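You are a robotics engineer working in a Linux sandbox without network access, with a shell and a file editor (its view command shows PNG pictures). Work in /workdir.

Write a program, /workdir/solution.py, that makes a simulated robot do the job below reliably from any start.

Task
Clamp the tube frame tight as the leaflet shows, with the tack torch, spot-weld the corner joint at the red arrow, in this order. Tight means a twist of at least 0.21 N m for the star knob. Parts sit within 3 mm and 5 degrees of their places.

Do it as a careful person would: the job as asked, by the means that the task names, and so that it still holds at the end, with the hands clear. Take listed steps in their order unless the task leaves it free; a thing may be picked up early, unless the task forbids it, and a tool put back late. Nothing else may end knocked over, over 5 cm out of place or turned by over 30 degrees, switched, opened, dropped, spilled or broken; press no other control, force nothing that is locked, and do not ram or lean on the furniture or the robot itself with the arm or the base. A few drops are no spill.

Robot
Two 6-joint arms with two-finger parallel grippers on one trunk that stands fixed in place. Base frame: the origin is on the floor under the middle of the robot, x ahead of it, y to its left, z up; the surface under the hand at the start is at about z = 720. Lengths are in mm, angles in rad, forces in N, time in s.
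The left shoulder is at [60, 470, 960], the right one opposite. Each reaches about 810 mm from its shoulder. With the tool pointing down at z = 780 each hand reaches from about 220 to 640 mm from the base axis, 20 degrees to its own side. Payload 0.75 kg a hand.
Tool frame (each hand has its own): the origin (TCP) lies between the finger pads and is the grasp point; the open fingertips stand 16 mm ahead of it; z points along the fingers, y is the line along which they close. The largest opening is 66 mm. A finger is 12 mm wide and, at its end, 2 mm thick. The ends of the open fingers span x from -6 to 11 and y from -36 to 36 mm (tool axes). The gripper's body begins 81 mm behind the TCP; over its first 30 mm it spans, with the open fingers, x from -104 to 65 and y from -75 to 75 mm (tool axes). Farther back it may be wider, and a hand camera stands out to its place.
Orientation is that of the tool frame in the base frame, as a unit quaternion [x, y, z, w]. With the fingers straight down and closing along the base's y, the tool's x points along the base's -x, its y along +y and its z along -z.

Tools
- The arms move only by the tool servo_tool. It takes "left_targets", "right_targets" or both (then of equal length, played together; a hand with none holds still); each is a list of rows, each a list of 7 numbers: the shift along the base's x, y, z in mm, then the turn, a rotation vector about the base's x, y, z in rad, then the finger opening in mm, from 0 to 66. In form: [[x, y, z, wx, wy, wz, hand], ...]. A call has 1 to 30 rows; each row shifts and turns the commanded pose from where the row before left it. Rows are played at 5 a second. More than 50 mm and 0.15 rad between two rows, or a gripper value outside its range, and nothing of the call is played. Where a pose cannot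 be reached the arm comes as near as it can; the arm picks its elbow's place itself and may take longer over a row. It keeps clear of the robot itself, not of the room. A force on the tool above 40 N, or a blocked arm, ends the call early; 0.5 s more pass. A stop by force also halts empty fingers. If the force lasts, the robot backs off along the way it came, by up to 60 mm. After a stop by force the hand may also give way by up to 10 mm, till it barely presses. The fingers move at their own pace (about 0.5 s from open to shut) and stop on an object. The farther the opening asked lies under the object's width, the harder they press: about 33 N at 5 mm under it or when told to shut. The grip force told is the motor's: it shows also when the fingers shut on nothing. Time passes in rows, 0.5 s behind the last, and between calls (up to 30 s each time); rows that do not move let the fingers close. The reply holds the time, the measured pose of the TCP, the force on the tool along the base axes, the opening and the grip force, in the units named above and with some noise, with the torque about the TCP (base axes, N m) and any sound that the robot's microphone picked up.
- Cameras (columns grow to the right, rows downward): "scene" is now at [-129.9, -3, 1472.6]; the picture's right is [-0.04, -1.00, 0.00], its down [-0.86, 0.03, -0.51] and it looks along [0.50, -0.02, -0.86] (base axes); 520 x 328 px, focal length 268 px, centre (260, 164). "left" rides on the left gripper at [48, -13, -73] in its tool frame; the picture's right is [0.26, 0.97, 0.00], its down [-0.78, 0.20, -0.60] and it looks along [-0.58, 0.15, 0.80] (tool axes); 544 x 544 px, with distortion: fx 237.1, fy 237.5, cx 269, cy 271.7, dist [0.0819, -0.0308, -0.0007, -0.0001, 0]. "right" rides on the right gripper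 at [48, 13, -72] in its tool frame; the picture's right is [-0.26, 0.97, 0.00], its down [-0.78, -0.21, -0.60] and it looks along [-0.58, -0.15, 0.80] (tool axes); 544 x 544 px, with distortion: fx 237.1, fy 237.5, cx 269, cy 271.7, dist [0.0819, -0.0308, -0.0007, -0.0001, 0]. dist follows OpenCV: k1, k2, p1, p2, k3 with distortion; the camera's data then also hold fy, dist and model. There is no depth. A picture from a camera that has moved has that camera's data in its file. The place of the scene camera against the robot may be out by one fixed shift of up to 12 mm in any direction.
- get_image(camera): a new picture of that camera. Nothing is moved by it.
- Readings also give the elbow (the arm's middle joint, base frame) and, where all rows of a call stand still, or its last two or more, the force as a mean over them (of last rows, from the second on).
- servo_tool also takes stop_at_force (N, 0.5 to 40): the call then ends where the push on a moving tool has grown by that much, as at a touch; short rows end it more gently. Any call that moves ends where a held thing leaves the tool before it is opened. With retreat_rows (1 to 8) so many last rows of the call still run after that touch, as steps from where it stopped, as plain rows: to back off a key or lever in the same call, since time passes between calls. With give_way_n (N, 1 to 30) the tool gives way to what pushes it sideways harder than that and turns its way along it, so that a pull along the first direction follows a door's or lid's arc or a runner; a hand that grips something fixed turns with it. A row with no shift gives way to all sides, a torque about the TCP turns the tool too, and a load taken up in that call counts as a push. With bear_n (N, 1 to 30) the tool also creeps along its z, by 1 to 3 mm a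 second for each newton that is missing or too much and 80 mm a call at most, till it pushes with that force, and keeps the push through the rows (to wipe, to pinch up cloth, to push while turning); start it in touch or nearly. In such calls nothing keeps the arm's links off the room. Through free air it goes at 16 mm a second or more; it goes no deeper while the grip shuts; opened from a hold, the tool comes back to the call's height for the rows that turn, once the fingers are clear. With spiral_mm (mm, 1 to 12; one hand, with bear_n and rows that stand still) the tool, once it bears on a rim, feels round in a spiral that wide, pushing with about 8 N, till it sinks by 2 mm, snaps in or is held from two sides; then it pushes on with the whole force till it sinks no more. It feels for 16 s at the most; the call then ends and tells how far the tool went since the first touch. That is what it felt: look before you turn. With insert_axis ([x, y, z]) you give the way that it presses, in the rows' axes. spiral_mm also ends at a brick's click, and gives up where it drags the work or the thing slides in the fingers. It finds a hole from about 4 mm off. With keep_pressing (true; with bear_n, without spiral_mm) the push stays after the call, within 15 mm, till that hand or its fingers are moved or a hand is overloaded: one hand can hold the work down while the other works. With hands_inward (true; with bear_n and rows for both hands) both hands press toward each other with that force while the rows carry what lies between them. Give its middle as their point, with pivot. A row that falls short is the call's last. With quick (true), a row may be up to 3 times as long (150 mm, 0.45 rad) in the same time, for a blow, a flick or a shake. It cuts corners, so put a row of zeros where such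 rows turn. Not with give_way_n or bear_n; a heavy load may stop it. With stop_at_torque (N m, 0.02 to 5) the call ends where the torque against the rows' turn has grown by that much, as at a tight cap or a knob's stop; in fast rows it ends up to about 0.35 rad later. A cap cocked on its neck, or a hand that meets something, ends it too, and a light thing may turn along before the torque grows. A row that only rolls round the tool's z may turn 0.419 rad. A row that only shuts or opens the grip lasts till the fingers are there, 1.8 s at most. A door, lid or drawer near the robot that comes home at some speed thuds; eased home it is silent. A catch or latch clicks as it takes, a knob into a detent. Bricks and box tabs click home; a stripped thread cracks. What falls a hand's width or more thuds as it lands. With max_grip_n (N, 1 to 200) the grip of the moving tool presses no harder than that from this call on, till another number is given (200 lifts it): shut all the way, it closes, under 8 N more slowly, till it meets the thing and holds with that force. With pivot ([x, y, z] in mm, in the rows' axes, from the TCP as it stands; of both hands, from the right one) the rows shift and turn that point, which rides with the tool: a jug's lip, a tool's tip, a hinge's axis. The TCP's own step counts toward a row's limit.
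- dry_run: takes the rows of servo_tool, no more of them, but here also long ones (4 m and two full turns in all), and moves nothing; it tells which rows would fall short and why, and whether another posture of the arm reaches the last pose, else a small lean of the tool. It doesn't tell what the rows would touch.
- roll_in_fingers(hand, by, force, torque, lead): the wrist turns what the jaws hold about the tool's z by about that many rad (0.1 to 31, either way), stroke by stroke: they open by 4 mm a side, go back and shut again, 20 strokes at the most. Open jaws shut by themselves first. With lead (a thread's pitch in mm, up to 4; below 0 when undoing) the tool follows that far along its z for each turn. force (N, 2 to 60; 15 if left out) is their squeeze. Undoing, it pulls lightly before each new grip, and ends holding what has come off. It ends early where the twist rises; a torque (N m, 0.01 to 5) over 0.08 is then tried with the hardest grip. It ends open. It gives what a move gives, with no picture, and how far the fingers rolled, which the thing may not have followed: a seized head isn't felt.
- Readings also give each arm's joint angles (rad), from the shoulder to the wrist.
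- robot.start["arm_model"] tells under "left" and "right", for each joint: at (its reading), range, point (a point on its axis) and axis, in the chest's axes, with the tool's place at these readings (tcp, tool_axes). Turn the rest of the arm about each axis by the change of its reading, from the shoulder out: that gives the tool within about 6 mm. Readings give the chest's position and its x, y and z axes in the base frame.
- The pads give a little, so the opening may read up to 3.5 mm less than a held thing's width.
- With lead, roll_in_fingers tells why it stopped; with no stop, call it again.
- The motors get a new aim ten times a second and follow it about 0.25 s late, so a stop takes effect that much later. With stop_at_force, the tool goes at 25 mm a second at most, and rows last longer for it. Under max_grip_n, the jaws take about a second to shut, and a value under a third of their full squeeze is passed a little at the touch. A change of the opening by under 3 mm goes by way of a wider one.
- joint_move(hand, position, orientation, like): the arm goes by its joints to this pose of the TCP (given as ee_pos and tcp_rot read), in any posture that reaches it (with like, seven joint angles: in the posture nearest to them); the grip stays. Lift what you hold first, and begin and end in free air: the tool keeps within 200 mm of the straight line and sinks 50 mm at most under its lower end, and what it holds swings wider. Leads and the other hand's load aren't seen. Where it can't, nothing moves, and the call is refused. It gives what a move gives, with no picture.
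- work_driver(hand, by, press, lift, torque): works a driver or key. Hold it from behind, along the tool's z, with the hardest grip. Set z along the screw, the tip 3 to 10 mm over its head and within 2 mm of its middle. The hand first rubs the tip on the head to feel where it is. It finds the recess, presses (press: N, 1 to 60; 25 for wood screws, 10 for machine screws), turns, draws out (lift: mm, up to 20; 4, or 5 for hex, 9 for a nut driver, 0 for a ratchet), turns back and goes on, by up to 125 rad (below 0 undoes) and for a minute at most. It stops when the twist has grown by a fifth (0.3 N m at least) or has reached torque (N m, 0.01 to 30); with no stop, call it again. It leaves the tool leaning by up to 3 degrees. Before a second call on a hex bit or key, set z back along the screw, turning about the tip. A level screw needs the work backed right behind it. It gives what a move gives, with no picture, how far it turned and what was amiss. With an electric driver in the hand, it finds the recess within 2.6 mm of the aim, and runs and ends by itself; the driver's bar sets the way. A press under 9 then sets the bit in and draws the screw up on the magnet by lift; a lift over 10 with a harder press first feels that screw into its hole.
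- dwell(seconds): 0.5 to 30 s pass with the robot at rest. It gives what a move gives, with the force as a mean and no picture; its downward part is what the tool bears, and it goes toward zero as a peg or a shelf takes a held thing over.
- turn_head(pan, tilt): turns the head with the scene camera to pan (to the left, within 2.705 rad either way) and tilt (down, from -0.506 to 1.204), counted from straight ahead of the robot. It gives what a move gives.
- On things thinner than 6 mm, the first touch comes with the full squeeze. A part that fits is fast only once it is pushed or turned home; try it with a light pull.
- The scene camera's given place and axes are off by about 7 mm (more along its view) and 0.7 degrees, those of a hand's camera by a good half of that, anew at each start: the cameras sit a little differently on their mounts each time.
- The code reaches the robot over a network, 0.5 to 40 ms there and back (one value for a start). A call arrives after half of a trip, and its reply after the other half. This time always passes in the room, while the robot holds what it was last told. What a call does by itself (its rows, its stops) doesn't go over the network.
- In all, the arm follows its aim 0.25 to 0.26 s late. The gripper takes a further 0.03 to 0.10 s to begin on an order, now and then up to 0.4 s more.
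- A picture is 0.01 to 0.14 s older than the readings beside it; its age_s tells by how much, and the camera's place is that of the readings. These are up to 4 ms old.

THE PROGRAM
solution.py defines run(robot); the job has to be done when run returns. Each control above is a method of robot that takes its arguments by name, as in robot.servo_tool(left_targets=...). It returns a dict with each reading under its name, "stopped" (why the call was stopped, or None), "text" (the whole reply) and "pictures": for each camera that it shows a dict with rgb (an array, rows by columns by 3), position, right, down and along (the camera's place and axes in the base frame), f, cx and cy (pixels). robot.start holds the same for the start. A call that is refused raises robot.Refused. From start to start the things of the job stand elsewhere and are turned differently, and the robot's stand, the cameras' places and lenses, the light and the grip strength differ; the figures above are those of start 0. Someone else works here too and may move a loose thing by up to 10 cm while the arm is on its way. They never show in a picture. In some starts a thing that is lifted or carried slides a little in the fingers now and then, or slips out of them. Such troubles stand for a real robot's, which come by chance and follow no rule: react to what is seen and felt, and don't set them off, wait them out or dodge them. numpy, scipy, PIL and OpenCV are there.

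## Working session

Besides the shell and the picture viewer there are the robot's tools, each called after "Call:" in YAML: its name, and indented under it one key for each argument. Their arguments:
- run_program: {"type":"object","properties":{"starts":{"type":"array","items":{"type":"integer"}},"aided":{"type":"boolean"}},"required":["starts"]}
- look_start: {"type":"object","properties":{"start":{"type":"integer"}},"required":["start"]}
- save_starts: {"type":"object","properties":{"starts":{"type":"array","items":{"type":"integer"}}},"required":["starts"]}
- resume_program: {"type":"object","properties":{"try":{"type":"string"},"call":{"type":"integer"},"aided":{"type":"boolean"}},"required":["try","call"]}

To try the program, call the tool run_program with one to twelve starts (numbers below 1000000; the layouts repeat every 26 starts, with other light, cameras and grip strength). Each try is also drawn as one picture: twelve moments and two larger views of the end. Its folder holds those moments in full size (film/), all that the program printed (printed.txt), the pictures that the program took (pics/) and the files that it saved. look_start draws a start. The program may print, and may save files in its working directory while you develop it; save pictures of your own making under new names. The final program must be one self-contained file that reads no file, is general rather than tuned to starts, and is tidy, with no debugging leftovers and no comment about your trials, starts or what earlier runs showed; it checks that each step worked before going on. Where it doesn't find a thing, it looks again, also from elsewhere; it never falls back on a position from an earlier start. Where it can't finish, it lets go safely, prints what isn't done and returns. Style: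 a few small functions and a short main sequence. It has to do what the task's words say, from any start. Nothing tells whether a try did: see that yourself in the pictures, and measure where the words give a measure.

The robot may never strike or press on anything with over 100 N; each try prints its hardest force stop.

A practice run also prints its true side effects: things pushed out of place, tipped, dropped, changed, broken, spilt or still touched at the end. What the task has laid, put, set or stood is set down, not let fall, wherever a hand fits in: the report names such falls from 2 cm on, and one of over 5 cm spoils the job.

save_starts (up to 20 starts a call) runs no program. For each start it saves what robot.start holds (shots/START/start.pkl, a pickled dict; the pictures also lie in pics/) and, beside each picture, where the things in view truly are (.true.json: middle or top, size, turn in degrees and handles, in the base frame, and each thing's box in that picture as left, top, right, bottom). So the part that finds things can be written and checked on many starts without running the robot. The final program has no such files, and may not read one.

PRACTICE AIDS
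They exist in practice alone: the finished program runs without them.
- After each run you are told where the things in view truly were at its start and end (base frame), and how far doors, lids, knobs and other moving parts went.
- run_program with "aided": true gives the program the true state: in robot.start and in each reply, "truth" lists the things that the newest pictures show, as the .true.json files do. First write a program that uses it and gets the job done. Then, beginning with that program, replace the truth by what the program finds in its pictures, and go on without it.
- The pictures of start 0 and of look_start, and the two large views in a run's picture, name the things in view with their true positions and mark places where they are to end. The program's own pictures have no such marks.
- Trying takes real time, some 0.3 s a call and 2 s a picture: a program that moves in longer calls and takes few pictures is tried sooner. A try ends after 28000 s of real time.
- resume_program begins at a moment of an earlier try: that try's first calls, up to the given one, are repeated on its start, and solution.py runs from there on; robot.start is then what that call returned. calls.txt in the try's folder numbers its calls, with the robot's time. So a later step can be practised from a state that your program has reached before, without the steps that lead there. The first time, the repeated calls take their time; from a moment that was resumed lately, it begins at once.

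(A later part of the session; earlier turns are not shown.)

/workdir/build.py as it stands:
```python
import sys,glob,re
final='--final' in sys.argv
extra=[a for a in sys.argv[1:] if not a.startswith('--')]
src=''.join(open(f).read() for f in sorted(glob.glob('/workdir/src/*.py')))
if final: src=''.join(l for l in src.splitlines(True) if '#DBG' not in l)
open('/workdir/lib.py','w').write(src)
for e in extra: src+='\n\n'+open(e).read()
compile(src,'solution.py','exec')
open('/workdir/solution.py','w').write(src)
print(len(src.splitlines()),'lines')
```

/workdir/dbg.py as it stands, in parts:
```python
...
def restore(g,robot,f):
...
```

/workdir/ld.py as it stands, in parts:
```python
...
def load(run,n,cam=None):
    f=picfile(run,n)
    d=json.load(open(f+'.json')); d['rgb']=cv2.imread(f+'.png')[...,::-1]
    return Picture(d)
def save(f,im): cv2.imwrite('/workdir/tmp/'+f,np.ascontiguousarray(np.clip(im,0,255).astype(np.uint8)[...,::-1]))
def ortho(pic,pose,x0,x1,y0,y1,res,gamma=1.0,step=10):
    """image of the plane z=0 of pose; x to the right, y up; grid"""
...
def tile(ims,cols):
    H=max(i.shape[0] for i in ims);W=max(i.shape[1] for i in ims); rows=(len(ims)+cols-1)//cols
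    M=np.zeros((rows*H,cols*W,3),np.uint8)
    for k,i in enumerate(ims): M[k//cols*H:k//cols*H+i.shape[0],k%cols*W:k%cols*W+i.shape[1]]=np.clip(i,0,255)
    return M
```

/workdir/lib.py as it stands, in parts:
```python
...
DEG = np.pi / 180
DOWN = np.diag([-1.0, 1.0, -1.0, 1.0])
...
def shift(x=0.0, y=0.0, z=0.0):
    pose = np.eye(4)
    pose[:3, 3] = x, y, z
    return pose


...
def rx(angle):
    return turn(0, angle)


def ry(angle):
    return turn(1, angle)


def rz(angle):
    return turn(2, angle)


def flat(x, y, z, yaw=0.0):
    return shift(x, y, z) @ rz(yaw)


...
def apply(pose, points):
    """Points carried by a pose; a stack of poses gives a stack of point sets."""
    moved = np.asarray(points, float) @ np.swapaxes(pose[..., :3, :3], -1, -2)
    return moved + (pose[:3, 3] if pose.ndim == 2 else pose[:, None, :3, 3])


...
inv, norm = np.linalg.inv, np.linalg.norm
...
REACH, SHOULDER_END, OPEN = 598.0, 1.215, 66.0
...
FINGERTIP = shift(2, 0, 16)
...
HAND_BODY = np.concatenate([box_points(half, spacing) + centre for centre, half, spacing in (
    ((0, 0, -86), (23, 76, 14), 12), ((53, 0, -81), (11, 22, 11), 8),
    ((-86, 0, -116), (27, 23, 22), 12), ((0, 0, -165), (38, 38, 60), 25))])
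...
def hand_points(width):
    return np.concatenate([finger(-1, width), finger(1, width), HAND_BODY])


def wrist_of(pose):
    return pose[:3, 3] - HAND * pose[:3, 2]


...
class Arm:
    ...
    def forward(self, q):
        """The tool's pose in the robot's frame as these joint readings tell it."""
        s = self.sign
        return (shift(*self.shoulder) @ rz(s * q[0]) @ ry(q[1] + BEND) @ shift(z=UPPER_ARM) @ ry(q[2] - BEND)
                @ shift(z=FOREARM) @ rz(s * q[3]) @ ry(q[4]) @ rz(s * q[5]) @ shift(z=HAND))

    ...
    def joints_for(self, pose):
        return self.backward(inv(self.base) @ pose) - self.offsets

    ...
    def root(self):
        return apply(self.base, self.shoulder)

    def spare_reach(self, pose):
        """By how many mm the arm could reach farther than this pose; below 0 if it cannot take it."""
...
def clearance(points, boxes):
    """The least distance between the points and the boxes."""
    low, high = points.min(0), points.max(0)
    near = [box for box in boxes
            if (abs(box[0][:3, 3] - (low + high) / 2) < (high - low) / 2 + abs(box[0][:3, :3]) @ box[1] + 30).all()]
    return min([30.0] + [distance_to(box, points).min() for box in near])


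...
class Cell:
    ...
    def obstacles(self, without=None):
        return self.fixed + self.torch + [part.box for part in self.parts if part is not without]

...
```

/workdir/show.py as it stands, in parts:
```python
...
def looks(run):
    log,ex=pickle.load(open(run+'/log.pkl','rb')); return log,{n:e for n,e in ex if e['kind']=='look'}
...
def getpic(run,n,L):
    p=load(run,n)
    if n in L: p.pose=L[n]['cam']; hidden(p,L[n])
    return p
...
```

```bash
cd /workdir && python3 show.py -1,3 25 2 4 6 8 10 12 && cat runs/025_start0/dbg.txt | cut -c1-200 | head -60
```

```text
[2 1413s] view
[4 1416s] view
[6 1420s] view
[8 1424s] view
[10 1426s] view
[14 1430s] grip 31.5 [(array([  32., -420.,   68.]), 180.0, 0, array([  60., -420.,   91.]))]
[15 1433s] lifted [  58.07 -419.81  130.11] [ 2.4  10.66  5.73 -0.66 -8.51 -2.23] [(array([  31., -420.,  107.]), -180.0, 0, array([  58., -420.,  130.]))]
[20 1438s] hover [  84.44 -151.94  111.27] [13.27 -7.05  6.27 -3.35 -8.51  0.89] [(array([  56., -151.,   88.]), 180.0, 0, array([  84., -151.,  111.]))]
[20 1438s] CHECKPOINT 20 t 1437.8
[25 1442s] at [  83.29 -149.93   87.96] [  9.07  -2.85 -19.11  -2.53   3.22  -1.94] [(array([  55., -149.,   66.]), -180.0, 0, array([  82., -149.,   88.]))]
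[27 1448s] left view [-187.33  -77.56   88.22] [  83.29 -149.93   87.96] [(array([  55., -149.,   66.]), 180.0, 0, array([  83., -149.,   88.]))]
[29 1451s] left view [-75.52 -26.95  87.43] [  83.29 -149.93   87.96] [(array([  55., -149.,   66.]), 180.0, 0, array([  83., -149.,   88.]))]
[31 1453s] left view [-123.61  -58.96   60.17] [  83.29 -149.93   87.96] [(array([  55., -149.,   66.]), 180.0, 0, array([  83., -149.,   88.]))]
[31 1453s] right now [  83.33 -148.35   87.98]
[31 1453s] lean 50
[37 1459s] CHECKPOINT 37 t 1459.4
[38 1460s] press 4 [186.42  70.47  46.3 ] ['stops so far: 2, the hardest at 40 N']
[39 1461s] press 2 [186.9   69.83  46.22] ['stops so far: 2, the hardest at 40 N']
[40 1462s] SOUND heard: click
[40 1462s] press 0 [186.9   69.54  44.12] ['heard: click', 'stops so far: 2, the hardest at 40 N']
[41 1462s] press -2 [187.25  69.08  43.87] ['stops so far: 2, the hardest at 40 N']
[42 1463s] press -4 [187.55  69.11  43.19] ['stops so far: 2, the hardest at 40 N']
[43 1464s] press -6 [187.94  68.7   43.21] ['stops so far: 2, the hardest at 40 N']
[44 1465s] press -9 [188.03  68.39  42.6 ] ['stops so far: 2, the hardest at 40 N']
[45 1466s] ['stops so far: 2, the hardest at 40 N']
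[46 1468s] ['stops so far: 2, the hardest at 40 N']
[46 1468s] right now [  83.23 -148.65   86.69] [(array([  55., -149.,   65.]), 180.0, 0, array([  83., -149.,   87.]))]
[51 1479s] CHECKPOINT 51 t 1478.7
```

View /workdir/tmp/a.png

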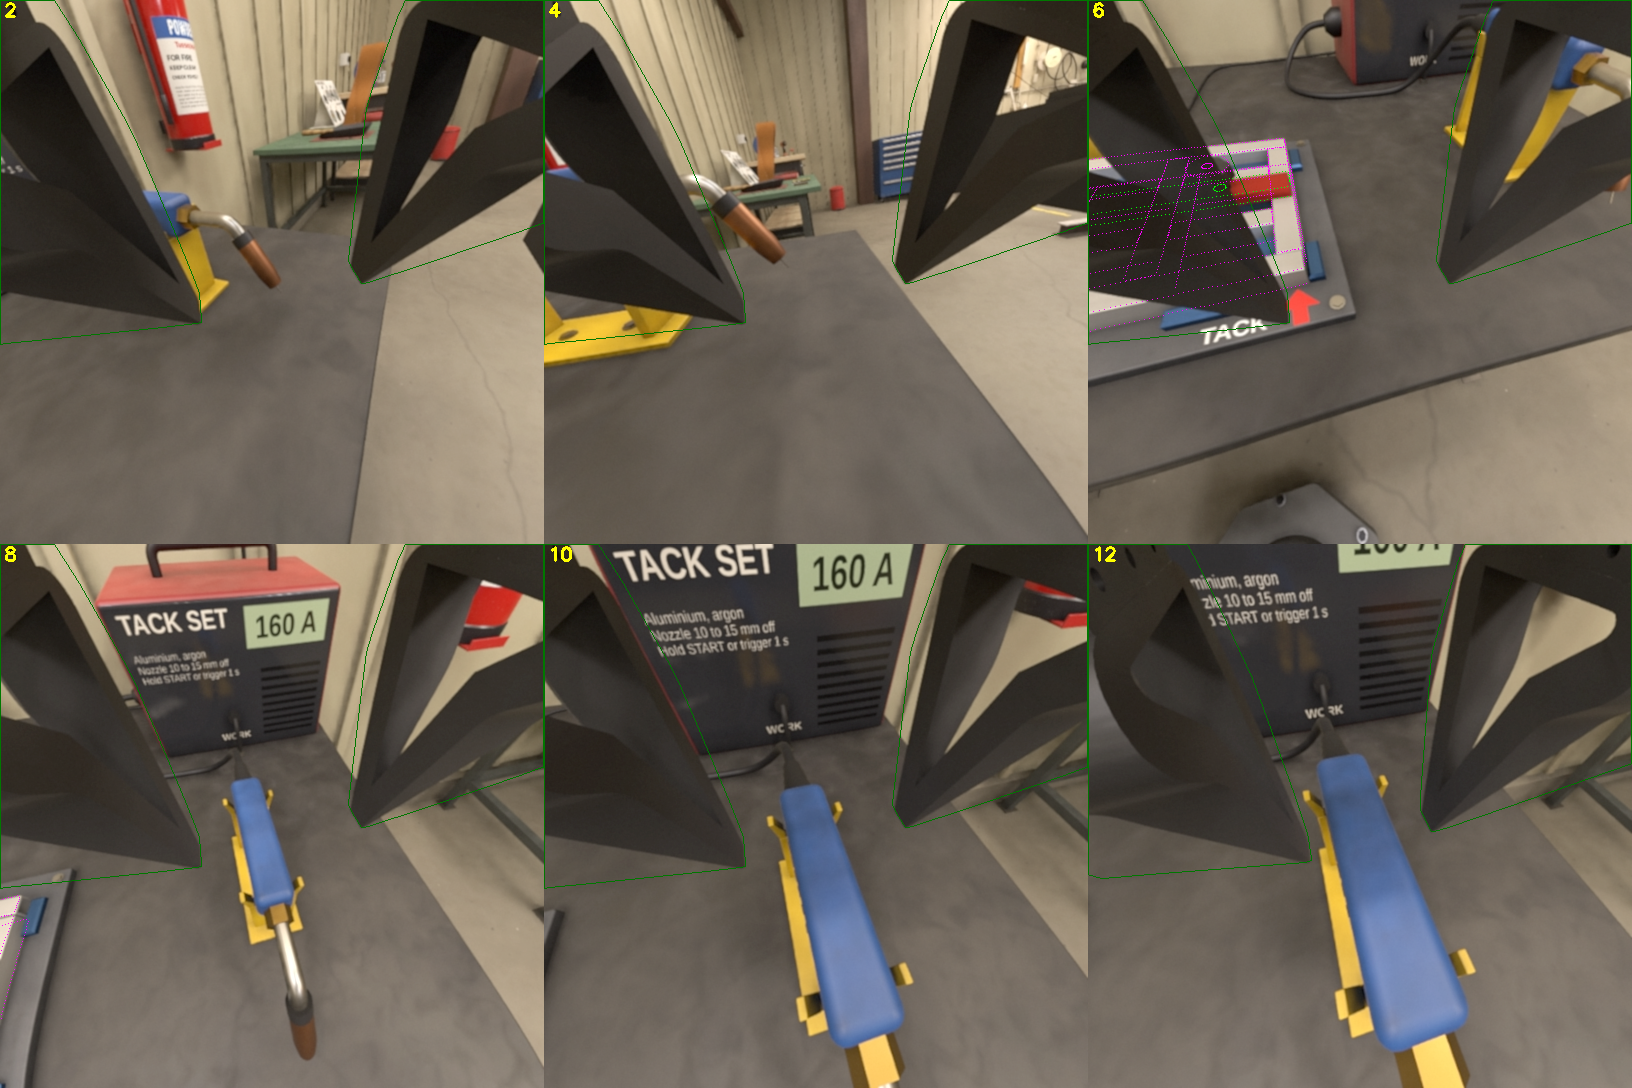

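```bash
cd /workdir && python3 show.py -1,3 25 27 29 31 33 35 37 49 51 16
```

```text
(no output)
```

View /workdir/tmp/a.png

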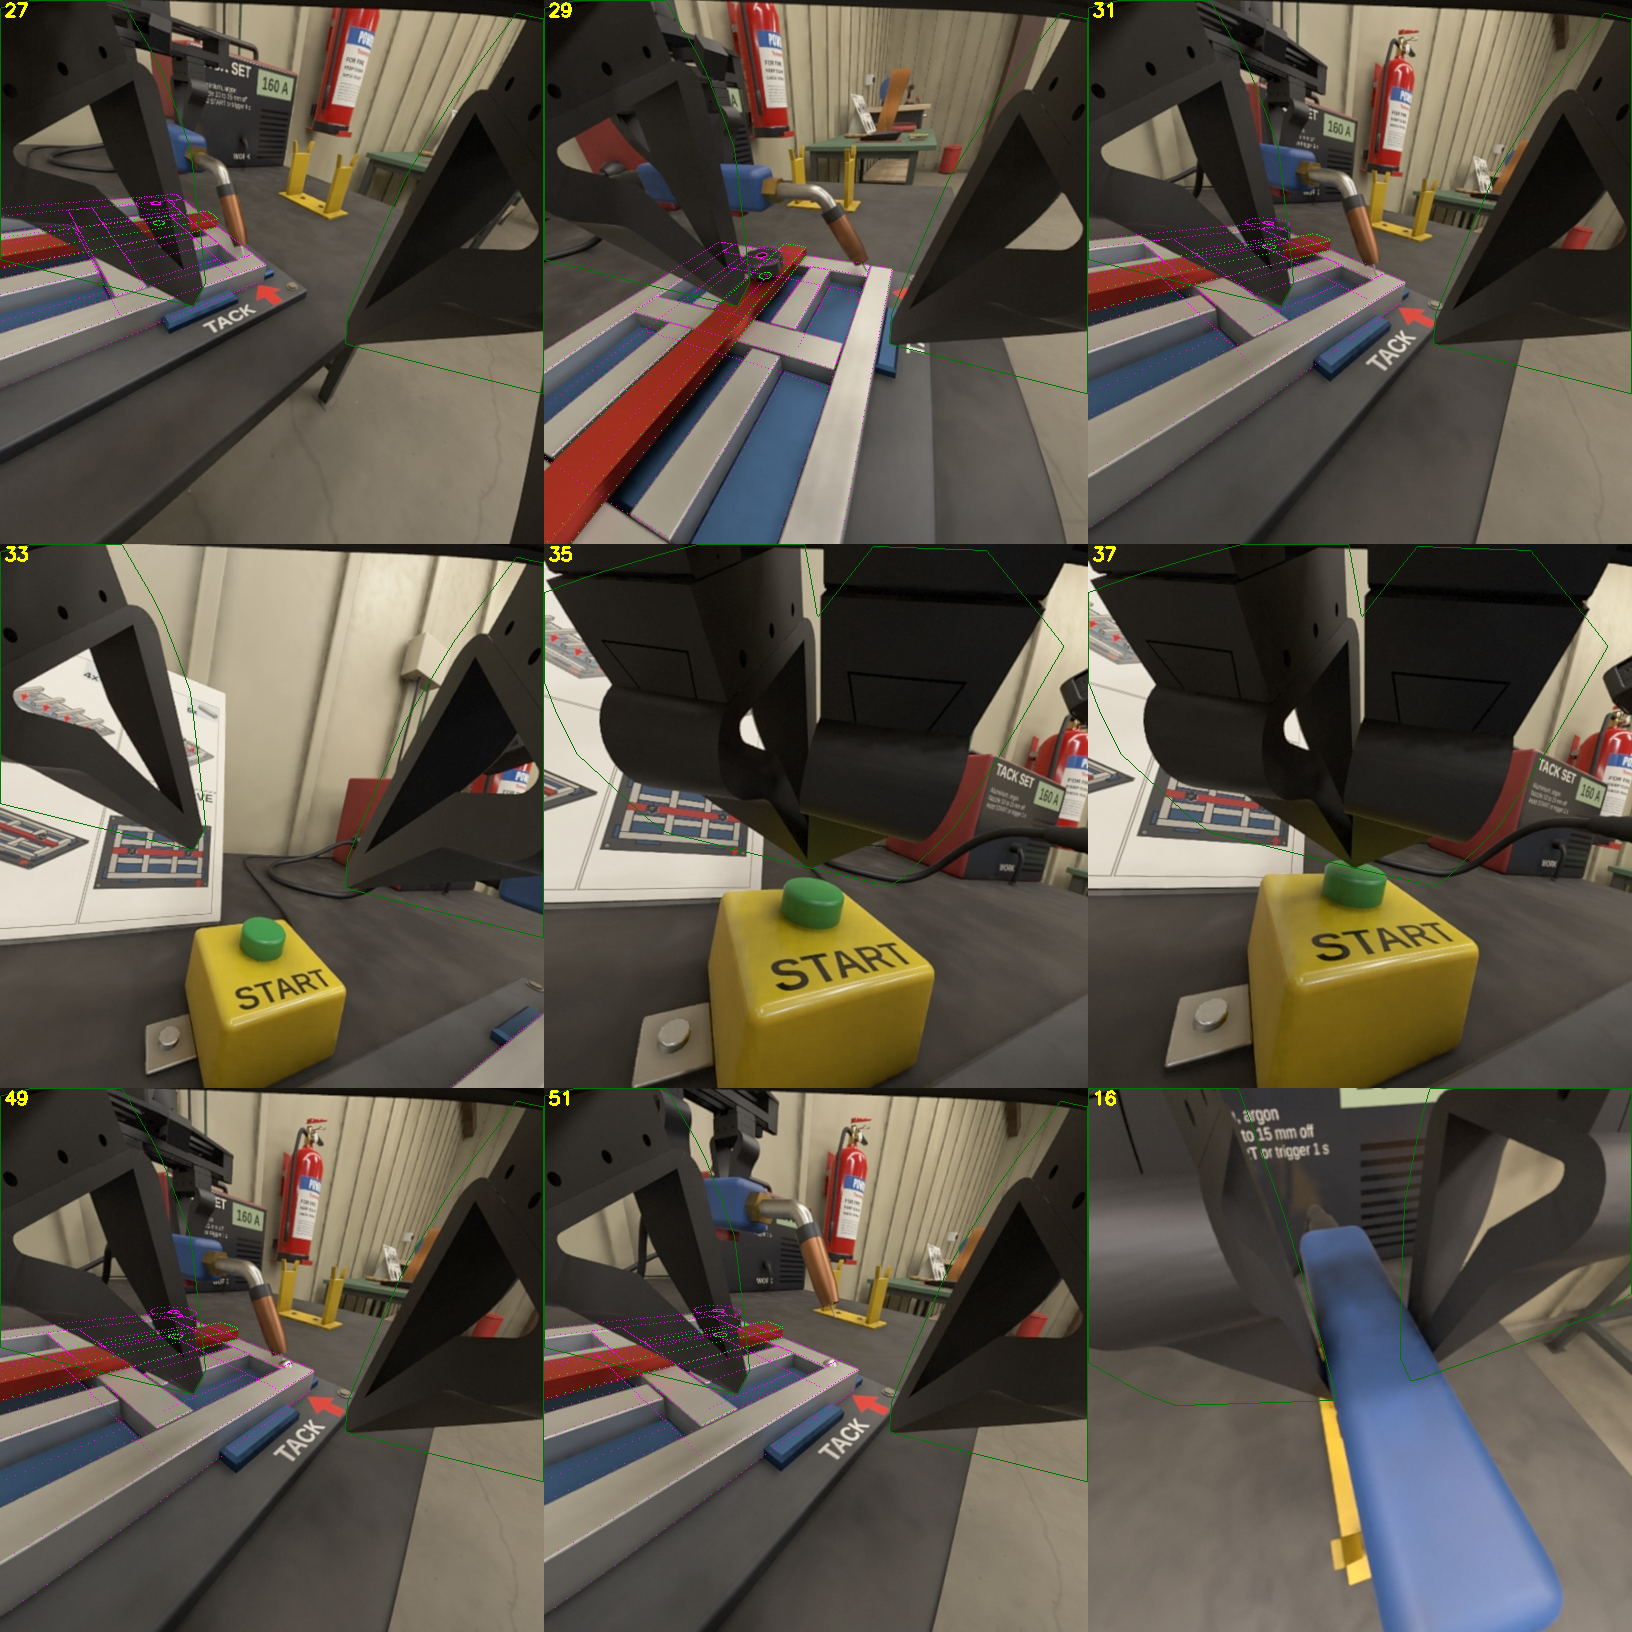

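```bash
cd /workdir && python3 build.py >/dev/null && cat > tmp/t1.py <<'E'
import sys; sys.path.insert(0,'/workdir')
from ld import *
import dbg, lib
st=pickle.load(open('/workdir/shots/0/start.pkl','rb'))
print({k:(v if k in('range',) else None) for k,v in st['arm_model']['left'].items()})
class R: start=st
cell=dbg.restore(vars(lib),R,'/workdir/runs/024_start0/state_831.pkl')
L,Rr=cell.arms
print(L.offsets*1000,Rr.offsets*1000)
b0=[a.fitted_base for a in cell.arms]
for J in [(465,-60),(515,-10),(515,-60),(465,-110),(515,-110)]:
    d=shift(465-J[0],-60-J[1])
    L.base=d@b0[0]
    out=[]
    for lean in range(40,80,5):
        spot=np.array([185,70]); head=np.arctan2(*(spot-L.root[:2])[::-1])
        for back in range(0,80):
            press=flat(*spot,40,head)@shift(-back)@ry(-lean*DEG)@DOWN@shift(z=-16)
            if L.spare_reach(press)>=0: break
        out.append((lean,back,round(clearance(apply(press,HAND_BODY),cell.obstacles()))))
    print(J,out)
E
python3 tmp/t1.py
```

```text
{'at': None, 'range': [[-3.05433, 3.05433], [-1.81514, 1.22173], [0.0, 0.0], [0.03491, 3.10669], [-3.05433, 3.05433], [-1.8326, 2.19911], [-3.05433, 3.05433]], 'point': None, 'axis': None, 'slides': None, 'tcp': None, 'tool_axes': None}
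[  8.78   9.24   3.77 -56.96  38.15 -24.11] [-4.66  2.14  0.01 -5.32 -3.67 43.63]
(465, -60) [(40, 9, 30), (45, 0, 30), (50, 0, 26), (55, 79, 16), (60, 79, 10), (65, 79, 6), (70, 79, -1), (75, 79, -3)]
(515, -10) [(40, 21, 30), (45, 10, 30), (50, 2, 26), (55, 79, 8), (60, 79, 1), (65, 79, -2), (70, 79, -9), (75, 79, -9)]
(515, -60) [(40, 49, 30), (45, 38, 30), (50, 30, 26), (55, 79, 11), (60, 79, 6), (65, 79, 0), (70, 79, -3), (75, 79, -7)]
(465, -110) [(40, 41, 30), (45, 30, 30), (50, 22, 26), (55, 79, 23), (60, 79, 16), (65, 79, 10), (70, 79, 6), (75, 79, -3)]
(515, -110) [(40, 79, 30), (45, 69, 30), (50, 60, 26), (55, 79, 18), (60, 79, 12), (65, 79, 6), (70, 79, 1), (75, 79, -3)]
```

```bash
cd /workdir && grep -rn -i "trigger" runs/*/printed.txt runs/*/calls.txt 2>/dev/null | head; ls exp; cat exp/r8.py | head -60
```

```text
e1.py
e2.py
e3.py
e4.py
e5.py
r1.py
r2.py
r3.py
r4.py
r5.py
r6.py
r7.py
r8.py
r9.py
RESUME='/workdir/runs/024_start0/state_831.pkl'
SIZES["tack torch"]=(130,32,36)
def tt(cell):
    return [(np.array(t['centre'])-[465,-60,732],t['yaw'],t['tilt'],np.array(t['handles'][0])-[465,-60,732]) for t in cell.robot.log[-1][3].get('truth',[]) if t['name']=='tack torch']
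def resumed(cell):
    L,R=cell.arms
    home=flat(60,-420,91); grasp=shift(0,0,-13)@DOWN@inv(FINGERTIP)
    for pose in (flat(-150,-330,120,-50*DEG)@ry(-20*DEG)@DOWN, flat(-130,-330,60,-80*DEG)@ry(-30*DEG)@DOWN,flat(-160,-190,90,0)@DOWN,shift(-70,0,130)@home@grasp,shift(0,0,70)@home@grasp):
        cell.travel(R,pose,OPEN); cell.look(R); log('view')
    cell.travel(R,shift(z=45)@home@grasp,50); cell.look(R)
    R.settle(home@grasp,(2,1.5,2)); R.set_grip(0,1); log('grip',R.width,tt(cell))
    torch=Part("tack torch",home); torch.points=np.r_[torch.points,[(-156,0,-61),(-130,0,-20),(105,0,0)]]
    R.load,R.hold=torch,inv(R.pose)@home; cell.torch=[]
    R.go(shift(z=45)@home@grasp,pace=6); log('lifted',torch.pose[:3,3],(R.q-R.target)*1000,tt(cell)); cell.look(R)
    goal=flat(83.5,-150,91.5)
    cell.travel(R,shift(z=20)@goal@inv(R.hold)); R.settle(shift(z=20)@goal@inv(R.hold),(1,1,1)); cell.look(R); log('hover',torch.pose[:3,3],R.bias*1000,tt(cell))
    cell.robot.checkpoint(cell)
    R.settle(goal@inv(R.hold),(1,1,1)); cell.look(R); log('at',torch.pose[:3,3],R.bias*1000,tt(cell))
    cell.torch=[span(-80,190,-170,-130,20,110),span(20,150,-230,-70,100,400)]
    for v in ((-110,-60,90,10,20),(-110,60,90,-20,20),(-100,0,60,0,30)):
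        cell.travel(L,L.view_of((-80,-150),*v),OPEN); cell.look(L); log('left view',L.pose[:3,3],torch.pose[:3,3],tt(cell))
    R.note(L.reply); log('right now',torch.pose[:3,3])
    spot=np.array([185,70]); head=np.arctan2(*(spot-L.root[:2])[::-1])
    for lean in range(0,80,5):
        press=flat(*spot,39,head)@ry(-lean*DEG)@DOWN@shift(z=-16)
        if L.spare_reach(shift(z=-8)@press)>5: break
    log('lean',lean)
    cell.travel(L,shift(-40*np.cos(head),-40*np.sin(head),60)@press,OPEN); cell.look(L)
    cell.travel(L,shift(z=20)@press,0); cell.look(L); L.settle(shift(z=8)@press,(1.5,1.5,1.5)); cell.look(L)
    cell.robot.checkpoint(cell)
    for z in (4,2,0,-2,-4,-6,-9):
        L.go(shift(z=z)@press,pace=3,free=False); log('press',z,(L.pose@shift(z=16))[:3,3],[l for l in L.reply['text'].split('\n') if not l.startswith(('left','right','chest','head','t:'))])
    L.wait(1.0); log([l for l in L.reply['text'].split('\n') if not l.startswith(('left','right','chest','head','t:'))])
    L.go(shift(z=20)@press); log([l for l in L.reply['text'].split('\n') if not l.startswith(('left','right','chest','head','t:'))])
    R.note(L.reply); log('right now',torch.pose[:3,3],tt(cell))
    cell.travel(L,L.view_of((-80,-150),-100,0,60,0,30),OPEN); cell.look(L)
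    R.go(shift(z=40)@R.pose); cell.look(L)
    cell.robot.checkpoint(cell)
```

```bash
cd /workdir && cat > tmp/t2.py <<'E'
import sys; sys.path.insert(0,'/workdir')
from show import *
run='/workdir/runs/025_start0'; log,L=looks(run)
ims=[]
for n,c in ((29,(83,-149,88)),(31,(83,-149,88)),(4,(60,-420,91)),(2,(60,-420,91))):
    p=getpic(run,n,L)
    ims.append(ortho(p,shift(*c)@rx(np.pi/2),-180,130,-90,50,0.4,0.7))
save('a.png',tile(ims,2))
E
python3 tmp/t2.py
```

```text
(no output)
```

View /workdir/tmp/a.png

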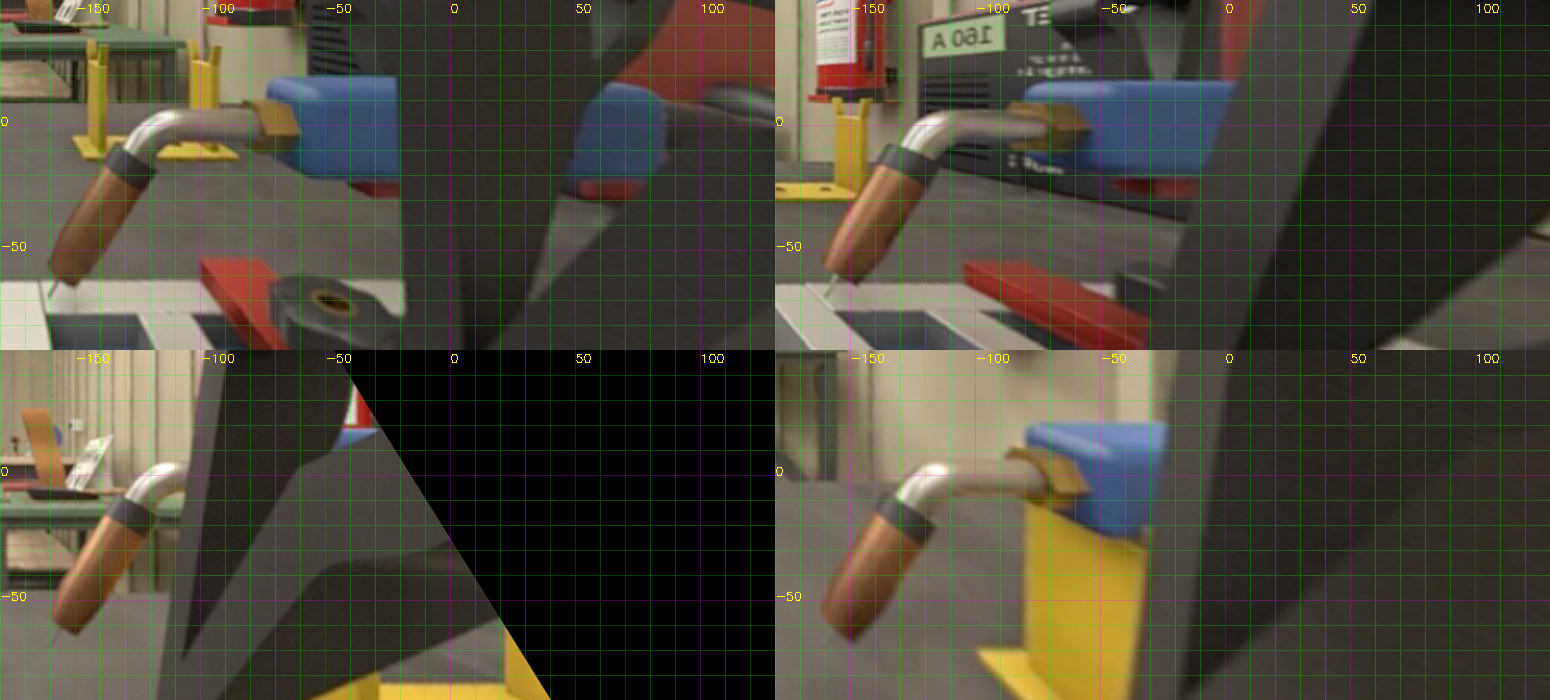

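```bash
cd /workdir && cat > tmp/t3.py <<'E'
import sys; sys.path.insert(0,'/workdir')
from ld import *
import dbg, lib
from scipy.spatial import cKDTree
st=pickle.load(open('/workdir/shots/0/start.pkl','rb'))
class R: start=st
cell=dbg.restore(vars(lib),R,'/workdir/runs/024_start0/state_831.pkl')
L,Rr=cell.arms
b0=[a.fitted_base for a in cell.arms]
cell.torch=[]
boxes=cell.obstacles()
aim=np.array([-156,0,-59])+12.5*np.array([-np.cos(55*DEG),0,-np.sin(55*DEG)])
def pinch(side,alpha,flip):
    return shift(-23,0,-1)@rz(-side*alpha*DEG)@rx(side*np.pi/2)@rz(flip*np.pi)@shift(z=-8)
print('hand-hand clearance')
for g in (0,20,30,40,50):
    grasp=shift(g,0,-10)@DOWN@inv(FINGERTIP); tree=cKDTree(apply(grasp,hand_points(32)))
    print(g,[(al,[round(tree.query(apply(pinch(1,al,f),hand_points(56)))[0].min()) for f in (0,1)]) for al in (-40,-20,0,20,40)])
print(pinch(1,20,0))
g=40; grasp=shift(g,0,-10)@DOWN@inv(FINGERTIP)
for J in [(465,-60),(415,-10),(465,40),(465,-10),(515,-10),(515,-60),(415,40),(515,-110),(465,-110)]:
    d=shift(465-J[0],-60-J[1]); L.base=d@b0[0]; Rr.base=d@b0[1]
    print(J,'pick',[round(min(Rr.spare_reach(shift(z=z)@flat(60,-420,91)@shift(g,0,-10)@ry(-l*DEG)@DOWN@inv(FINGERTIP)) for z in (0,45))) for l in (0,10,20)])
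    res=[]
    for psi,th,ph in itertools.product(range(-60,181,10),(15,25,35,45,55),(-30,-20,-10,0,10,20,30)):
        T=shift(-80,-150,20)@rz(psi*DEG)@rx(ph*DEG)@ry(-th*DEG)@shift(*-aim)
        tilt=np.degrees(np.arccos(-(T[:3,:3]@[-np.cos(55*DEG),0,-np.sin(55*DEG)])[2]))
        if tilt>31: continue
        sr=min(Rr.spare_reach(shift(z=z)@T@grasp) for z in (0,30))
        if sr<10: continue
        for side,al,f in itertools.product((1,-1),(-20,0,20,30),(0,1)):
            P=T@pinch(side,al,f)
            sl=min(L.spare_reach(P@shift(z=z)) for z in (0,-50))
            if sl<10: continue
            res.append((round(tilt),psi,th,ph,side,al,f,round(sr),round(sl),L.joints_for(P)[3:].round(1).tolist(),round(clearance(apply(P,hand_points(56)),boxes))))
    res.sort(key=lambda r:r[0]+abs(r[5])/4+abs(r[1])/10)
    print(len(res)); 
    for r in res[:5]: print('   ',r)
E
python3 tmp/t3.py
```

```text
hand-hand clearance
0 [(-40, [2, 1]), (-20, [1, 1]), (0, [2, 2]), (20, [1, 1]), (40, [2, 1])]
20 [(-40, [11, 14]), (-20, [2, 6]), (0, [2, 2]), (20, [1, 1]), (40, [1, 1])]
30 [(-40, [20, 23]), (-20, [12, 15]), (0, [3, 3]), (20, [1, 1]), (40, [1, 1])]
40 [(-40, [30, 33]), (-20, [22, 25]), (0, [6, 9]), (20, [2, 2]), (40, [1, 1])]
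50 [(-40, [37, 37]), (-20, [32, 34]), (0, [16, 19]), (20, [2, 2]), (40, [2, 1])]
[[  0.94   0.    -0.34 -20.26]
 [ -0.34   0.    -0.94   7.52]
 [  0.     1.     0.    -1.  ]
 [  0.     0.     0.     1.  ]]
(465, -60) pick [77, 114, 152]
134
    (0, 100, 35, 0, 1, 30, 0, 145, 36, [-1.4, 1.0, -0.2], 22)
    (10, 40, 35, 10, 1, 30, 1, 137, 17, [1.1, 0.4, -0.1], 30)
    (10, 90, 35, 10, 1, 20, 0, 101, 32, [-1.3, 0.9, -0.3], 30)
    (20, 60, 35, 20, 1, 0, 0, 96, 14, [-1.3, 0.6, -0.6], 30)
    (20, 60, 35, 20, 1, 0, 1, 96, 14, [-1.3, 0.6, 2.6], 30)
(415, -10) pick [124, 161, 198]
455
    (0, 100, 35, 0, 1, 20, 0, 146, 65, [-1.4, 1.2, -0.0], 19)
    (0, 110, 35, 0, 1, 20, 0, 147, 26, [-1.3, 1.4, -0.2], 19)
    (0, 120, 35, 0, -1, 20, 0, 149, 42, [1.5, 1.4, 0.2], 30)
    (0, 100, 35, 0, 1, 30, 0, 146, 93, [-1.5, 1.0, 0.0], 22)
    (0, 110, 35, 0, 1, 30, 0, 147, 58, [-1.3, 1.2, -0.1], 21)
(465, 40) pick [69, 106, 143]
427
    (0, 10, 35, 0, 1, 30, 0, 78, 18, [1.5, 1.0, 2.4], 30)
    (0, 10, 35, 0, 1, 30, 1, 78, 18, [1.5, 1.0, -0.7], 30)
    (10, 10, 35, 10, 1, 20, 0, 111, 20, [1.4, 0.9, 2.5], 30)
    (10, 10, 35, 10, 1, 20, 1, 111, 20, [1.4, 0.9, -0.6], 30)
    (0, 110, 35, 0, 1, 20, 0, 81, 71, [-1.4, 1.3, -0.0], 19)
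(465, -10) pick [75, 113, 150]
317
    (0, 100, 35, 0, 1, 20, 0, 114, 57, [-1.5, 1.2, -0.1], 19)
    (0, 110, 35, 0, 1, 20, 0, 115, 22, [-1.3, 1.4, -0.2], 19)
    (0, 110, 35, 0, 1, 30, 0, 115, 52, [-1.4, 1.2, -0.1], 21)
    (10, 90, 35, 10, 1, 0, 0, 72, 28, [-1.4, 1.2, -0.2], 30)
    (0, 120, 35, 0, 1, 30, 0, 117, 14, [-1.2, 1.4, -0.3], 22)
(515, -10) pick [27, 64, 101]
190
    (0, 110, 35, 0, 1, 20, 0, 80, 12, [-1.4, 1.3, -0.3], 19)
    (0, 110, 35, 0, 1, 20, 1, 80, 12, [-1.4, 1.3, 2.9], 30)
    (0, 110, 35, 0, 1, 30, 0, 80, 41, [-1.4, 1.1, -0.2], 21)
    (10, 90, 35, 10, 1, 0, 0, 34, 14, [-1.4, 1.2, -0.3], 30)
    (0, 130, 35, 0, -1, 30, 0, 84, 38, [1.5, 1.1, 0.2], 30)
(515, -60) pick [28, 65, 103]
55
    (0, 100, 35, 0, 1, 30, 0, 108, 24, [-1.4, 0.9, -0.3], 22)
    (10, 90, 35, 10, 1, 20, 0, 61, 16, [-1.3, 0.8, -0.4], 30)
    (10, 90, 35, 10, 1, 20, 1, 61, 16, [-1.3, 0.8, 2.7], 30)
    (10, 80, 35, 10, 1, 30, 0, 66, 41, [-1.3, 0.4, -0.5], 30)
    (10, 80, 35, 10, 1, 30, 1, 66, 41, [-1.3, 0.4, 2.6], 30)
(415, 40) pick [117, 154, 190]
548
    (0, 0, 35, 0, 1, 30, 0, 110, 13, [1.4, 1.2, 2.4], 30)
    (0, 0, 35, 0, 1, 30, 1, 110, 13, [1.4, 1.2, -0.7], 30)
    (0, 100, 35, 0, 1, 0, 0, 109, 45, [-1.5, 1.6, -0.0], 1)
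    (10, 0, 35, 10, 1, 20, 0, 154, 20, [1.4, 1.0, 2.5], 30)
    (10, 0, 35, 10, 1, 20, 1, 154, 20, [1.4, 1.0, -0.6], 30)
(515, -110) pick [25, 62, 99]
2
    (14, 90, 25, 10, 1, 30, 0, 59, 19, [-1.3, 0.6, -0.2], 30)
    (28, 130, 15, -20, -1, 30, 0, 259, 19, [1.4, 0.8, -0.0], 30)
(465, -110) pick [73, 110, 148]
39
    (0, 90, 35, 0, 1, 30, 0, 171, 15, [-1.4, 0.8, -0.4], 27)
    (10, 70, 35, 10, 1, 20, 0, 136, 12, [-1.2, 0.5, -0.6], 30)
    (10, 70, 35, 10, 1, 20, 1, 136, 12, [-1.2, 0.5, 2.5], 30)
    (10, 70, 35, 10, 1, 30, 0, 136, 19, [-0.9, 0.3, -0.9], 30)
    (10, 70, 35, 10, 1, 30, 1, 136, 19, [-0.9, 0.3, 2.2], 30)
```

```bash
cd /workdir && cat > tmp/t3.py <<'E'
import sys; sys.path.insert(0,'/workdir')
from ld import *
import dbg, lib
from scipy.spatial import cKDTree
st=pickle.load(open('/workdir/shots/0/start.pkl','rb'))
class R: start=st
cell=dbg.restore(vars(lib),R,'/workdir/runs/024_start0/state_831.pkl')
L,Rr=cell.arms
b0=[a.fitted_base for a in cell.arms]
cell.torch=[]
boxes=cell.obstacles()
aim=np.array([-156,0,-59])+12.5*np.array([-np.cos(55*DEG),0,-np.sin(55*DEG)])
def pinch(side,alpha,flip,x=-23):
    return shift(x,0,-1)@rz(-side*alpha*DEG)@rx(side*np.pi/2)@rz(flip*np.pi)@shift(z=-10)
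def grasp_of(g,l): return shift(g,0,-10)@ry(-l*DEG)@DOWN@inv(FINGERTIP)
print('hand-hand clearance')
for g,l,x in ((30,0,-27),(30,-10,-27),(30,-20,-27),(30,10,-27),(20,-20,-27),(-30,30,-14),(-30,45,-14)):
    tree=cKDTree(apply(grasp_of(g,l),hand_points(32)))
    print(g,l,[(al,[round(tree.query(apply(pinch(1,al,f,x),hand_points(56)))[0].min()) for f in (0,1)]) for al in (-40,-30,-20,-10,0,20,40,60)])
def spare(self,pose):
    distance = norm(wrist_of(pose) - self.root)
    if not 200 < distance < REACH + 4: return -1.0
    q = self.joints_for(pose)
    if abs(q[3]) > 2.7 or not 0.4 < q[4] < 2.1 or abs(q[5]) > 2.92: return -1.0
    return min(REACH - distance, REACH - norm(wrist_of(self.forward(q)) - self.shoulder), 450 * (SHOULDER_END - q[1]))
grasp=grasp_of(30,0)
JS=[(465,-60),(415,-10),(465,40),(465,-10),(515,-10),(515,-60),(415,40),(515,-110),(465,-110)]
for th,ph,al,side in itertools.product((0,15,25,35),(0,15,30),(-20,),(1,-1)):
  row=[]
  for J in JS:
    d=shift(465-J[0],-60-J[1]); L.base=d@b0[0]; Rr.base=d@b0[1]
    res=[]
    for psi in range(-60,241,10):
        T=shift(-80,-150,20)@rz(psi*DEG)@rx(side*ph*DEG)@ry(-th*DEG)@shift(*-aim)
        sr=min(Rr.spare_reach(shift(z=z)@T@grasp) for z in (0,30))
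        if sr<5: continue
        for f in (0,1):
            P=T@pinch(side,al,f,-27)
            sl=min(spare(L,P@shift(z=z)) for z in (0,-40))
            if sl<5: continue
            c=clearance(apply(P,hand_points(56)),boxes)
            res.append((round(min(sr,sl,c*3)),psi,f))
    row.append(max(res) if res else None)
  print(th,ph,al,side,row)
E
python3 tmp/t3.py
```

```text
hand-hand clearance
30 0 [(-40, [25, 28]), (-30, [22, 25]), (-20, [17, 20]), (-10, [10, 12]), (0, [3, 5]), (20, [2, 0]), (40, [1, 1]), (60, [0, 1])]
30 -10 [(-40, [34, 37]), (-30, [32, 35]), (-20, [27, 30]), (-10, [19, 22]), (0, [10, 13]), (20, [2, 3]), (40, [1, 0]), (60, [1, 1])]
30 -20 [(-40, [43, 45]), (-30, [41, 44]), (-20, [36, 39]), (-10, [28, 31]), (0, [20, 23]), (20, [3, 6]), (40, [2, 2]), (60, [1, 1])]
30 10 [(-40, [15, 19]), (-30, [13, 16]), (-20, [7, 10]), (-10, [2, 3]), (0, [1, 2]), (20, [1, 1]), (40, [1, 1]), (60, [1, 0])]
20 -20 [(-40, [33, 36]), (-30, [31, 34]), (-20, [26, 29]), (-10, [19, 21]), (0, [11, 13]), (20, [2, 1]), (40, [1, 1]), (60, [0, 1])]
-30 30 [(-40, [1, 0]), (-30, [1, 1]), (-20, [2, 1]), (-10, [2, 1]), (0, [2, 2]), (20, [7, 4]), (40, [12, 9]), (60, [15, 13])]
-30 45 [(-40, [1, 1]), (-30, [1, 1]), (-20, [1, 1]), (-10, [1, 2]), (0, [4, 2]), (20, [16, 13]), (40, [21, 18]), (60, [23, 19])]
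0 0 -20 1 [None, None, None, None, None, None, None, None, None]
0 0 -20 -1 [None, (75, 180, 0), (75, 180, 0), (51, 180, 0), (25, 190, 0), None, (75, 180, 0), None, None]
0 15 -20 1 [None, None, None, None, None, None, (2, -10, 1), None, None]
0 15 -20 -1 [(9, 180, 0), (90, 180, 0), (90, 180, 0), (69, 180, 0), (47, 190, 0), None, (90, 180, 0), None, None]
0 30 -20 1 [None, None, None, None, None, None, None, None, None]
0 30 -20 -1 [None, (22, 140, 0), (29, 140, 1), (41, 190, 0), (19, 190, 0), None, (84, 150, 1), None, None]
15 0 -20 1 [None, (45, 60, 1), (7, 0, 1), (18, 60, 1), None, None, (18, 30, 1), None, None]
15 0 -20 -1 [None, (89, 190, 0), (90, 190, 0), (65, 190, 0), (35, 200, 0), None, (90, 190, 0), None, None]
15 15 -20 1 [(6, 40, 1), (57, 30, 0), (7, 0, 1), (29, 30, 1), None, None, (39, 30, 1), None, None]
15 15 -20 -1 [None, (84, 190, 1), (90, 190, 1), (63, 190, 1), (31, 180, 0), None, (90, 190, 1), None, None]
15 30 -20 1 [None, (51, 40, 0), None, (9, 40, 0), None, None, (27, 40, 1), None, None]
15 30 -20 -1 [None, (36, 160, 0), (71, 200, 0), (11, 160, 0), None, None, (79, 160, 0), None, None]
25 0 -20 1 [(6, 30, 1), (81, 30, 1), (32, 60, 1), (67, 30, 1), (30, 50, 1), None, (66, 30, 1), None, None]
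25 0 -20 -1 [None, (90, 190, 1), (90, 200, 1), (70, 200, 1), (39, 200, 1), None, (90, 190, 1), None, None]
25 15 -20 1 [None, (80, 30, 1), (53, 30, 1), (59, 40, 1), (32, 30, 1), None, (90, 30, 1), None, None]
25 15 -20 -1 [None, (80, 190, 1), (90, 190, 1), (50, 180, 0), (17, 180, 0), None, (90, 190, 1), None, None]
25 30 -20 1 [None, (44, 40, 0), (36, 40, 0), (23, 40, 0), None, None, (88, 30, 1), None, None]
25 30 -20 -1 [None, (8, 150, 1), (38, 160, 0), None, None, None, (66, 160, 0), None, None]
35 0 -20 1 [(9, 30, 1), (90, 40, 1), (85, 40, 1), (73, 30, 1), (40, 40, 1), None, (90, 40, 1), None, None]
35 0 -20 -1 [None, (90, 190, 1), (89, 200, 1), (64, 190, 1), (39, 200, 1), None, (90, 190, 1), None, None]
35 15 -20 1 [None, (78, 30, 1), (90, 40, 1), (57, 30, 1), (33, 40, 0), None, (90, 60, 0), None, None]
35 15 -20 -1 [None, (67, 180, 0), (90, 190, 1), (41, 180, 0), None, None, (90, 230, 1), None, None]
35 30 -20 1 [None, (37, 40, 0), (62, 40, 0), (18, 40, 1), None, None, (85, 30, 0), None, None]
35 30 -20 -1 [None, None, None, None, None, None, (48, 240, 1), None, None]
```

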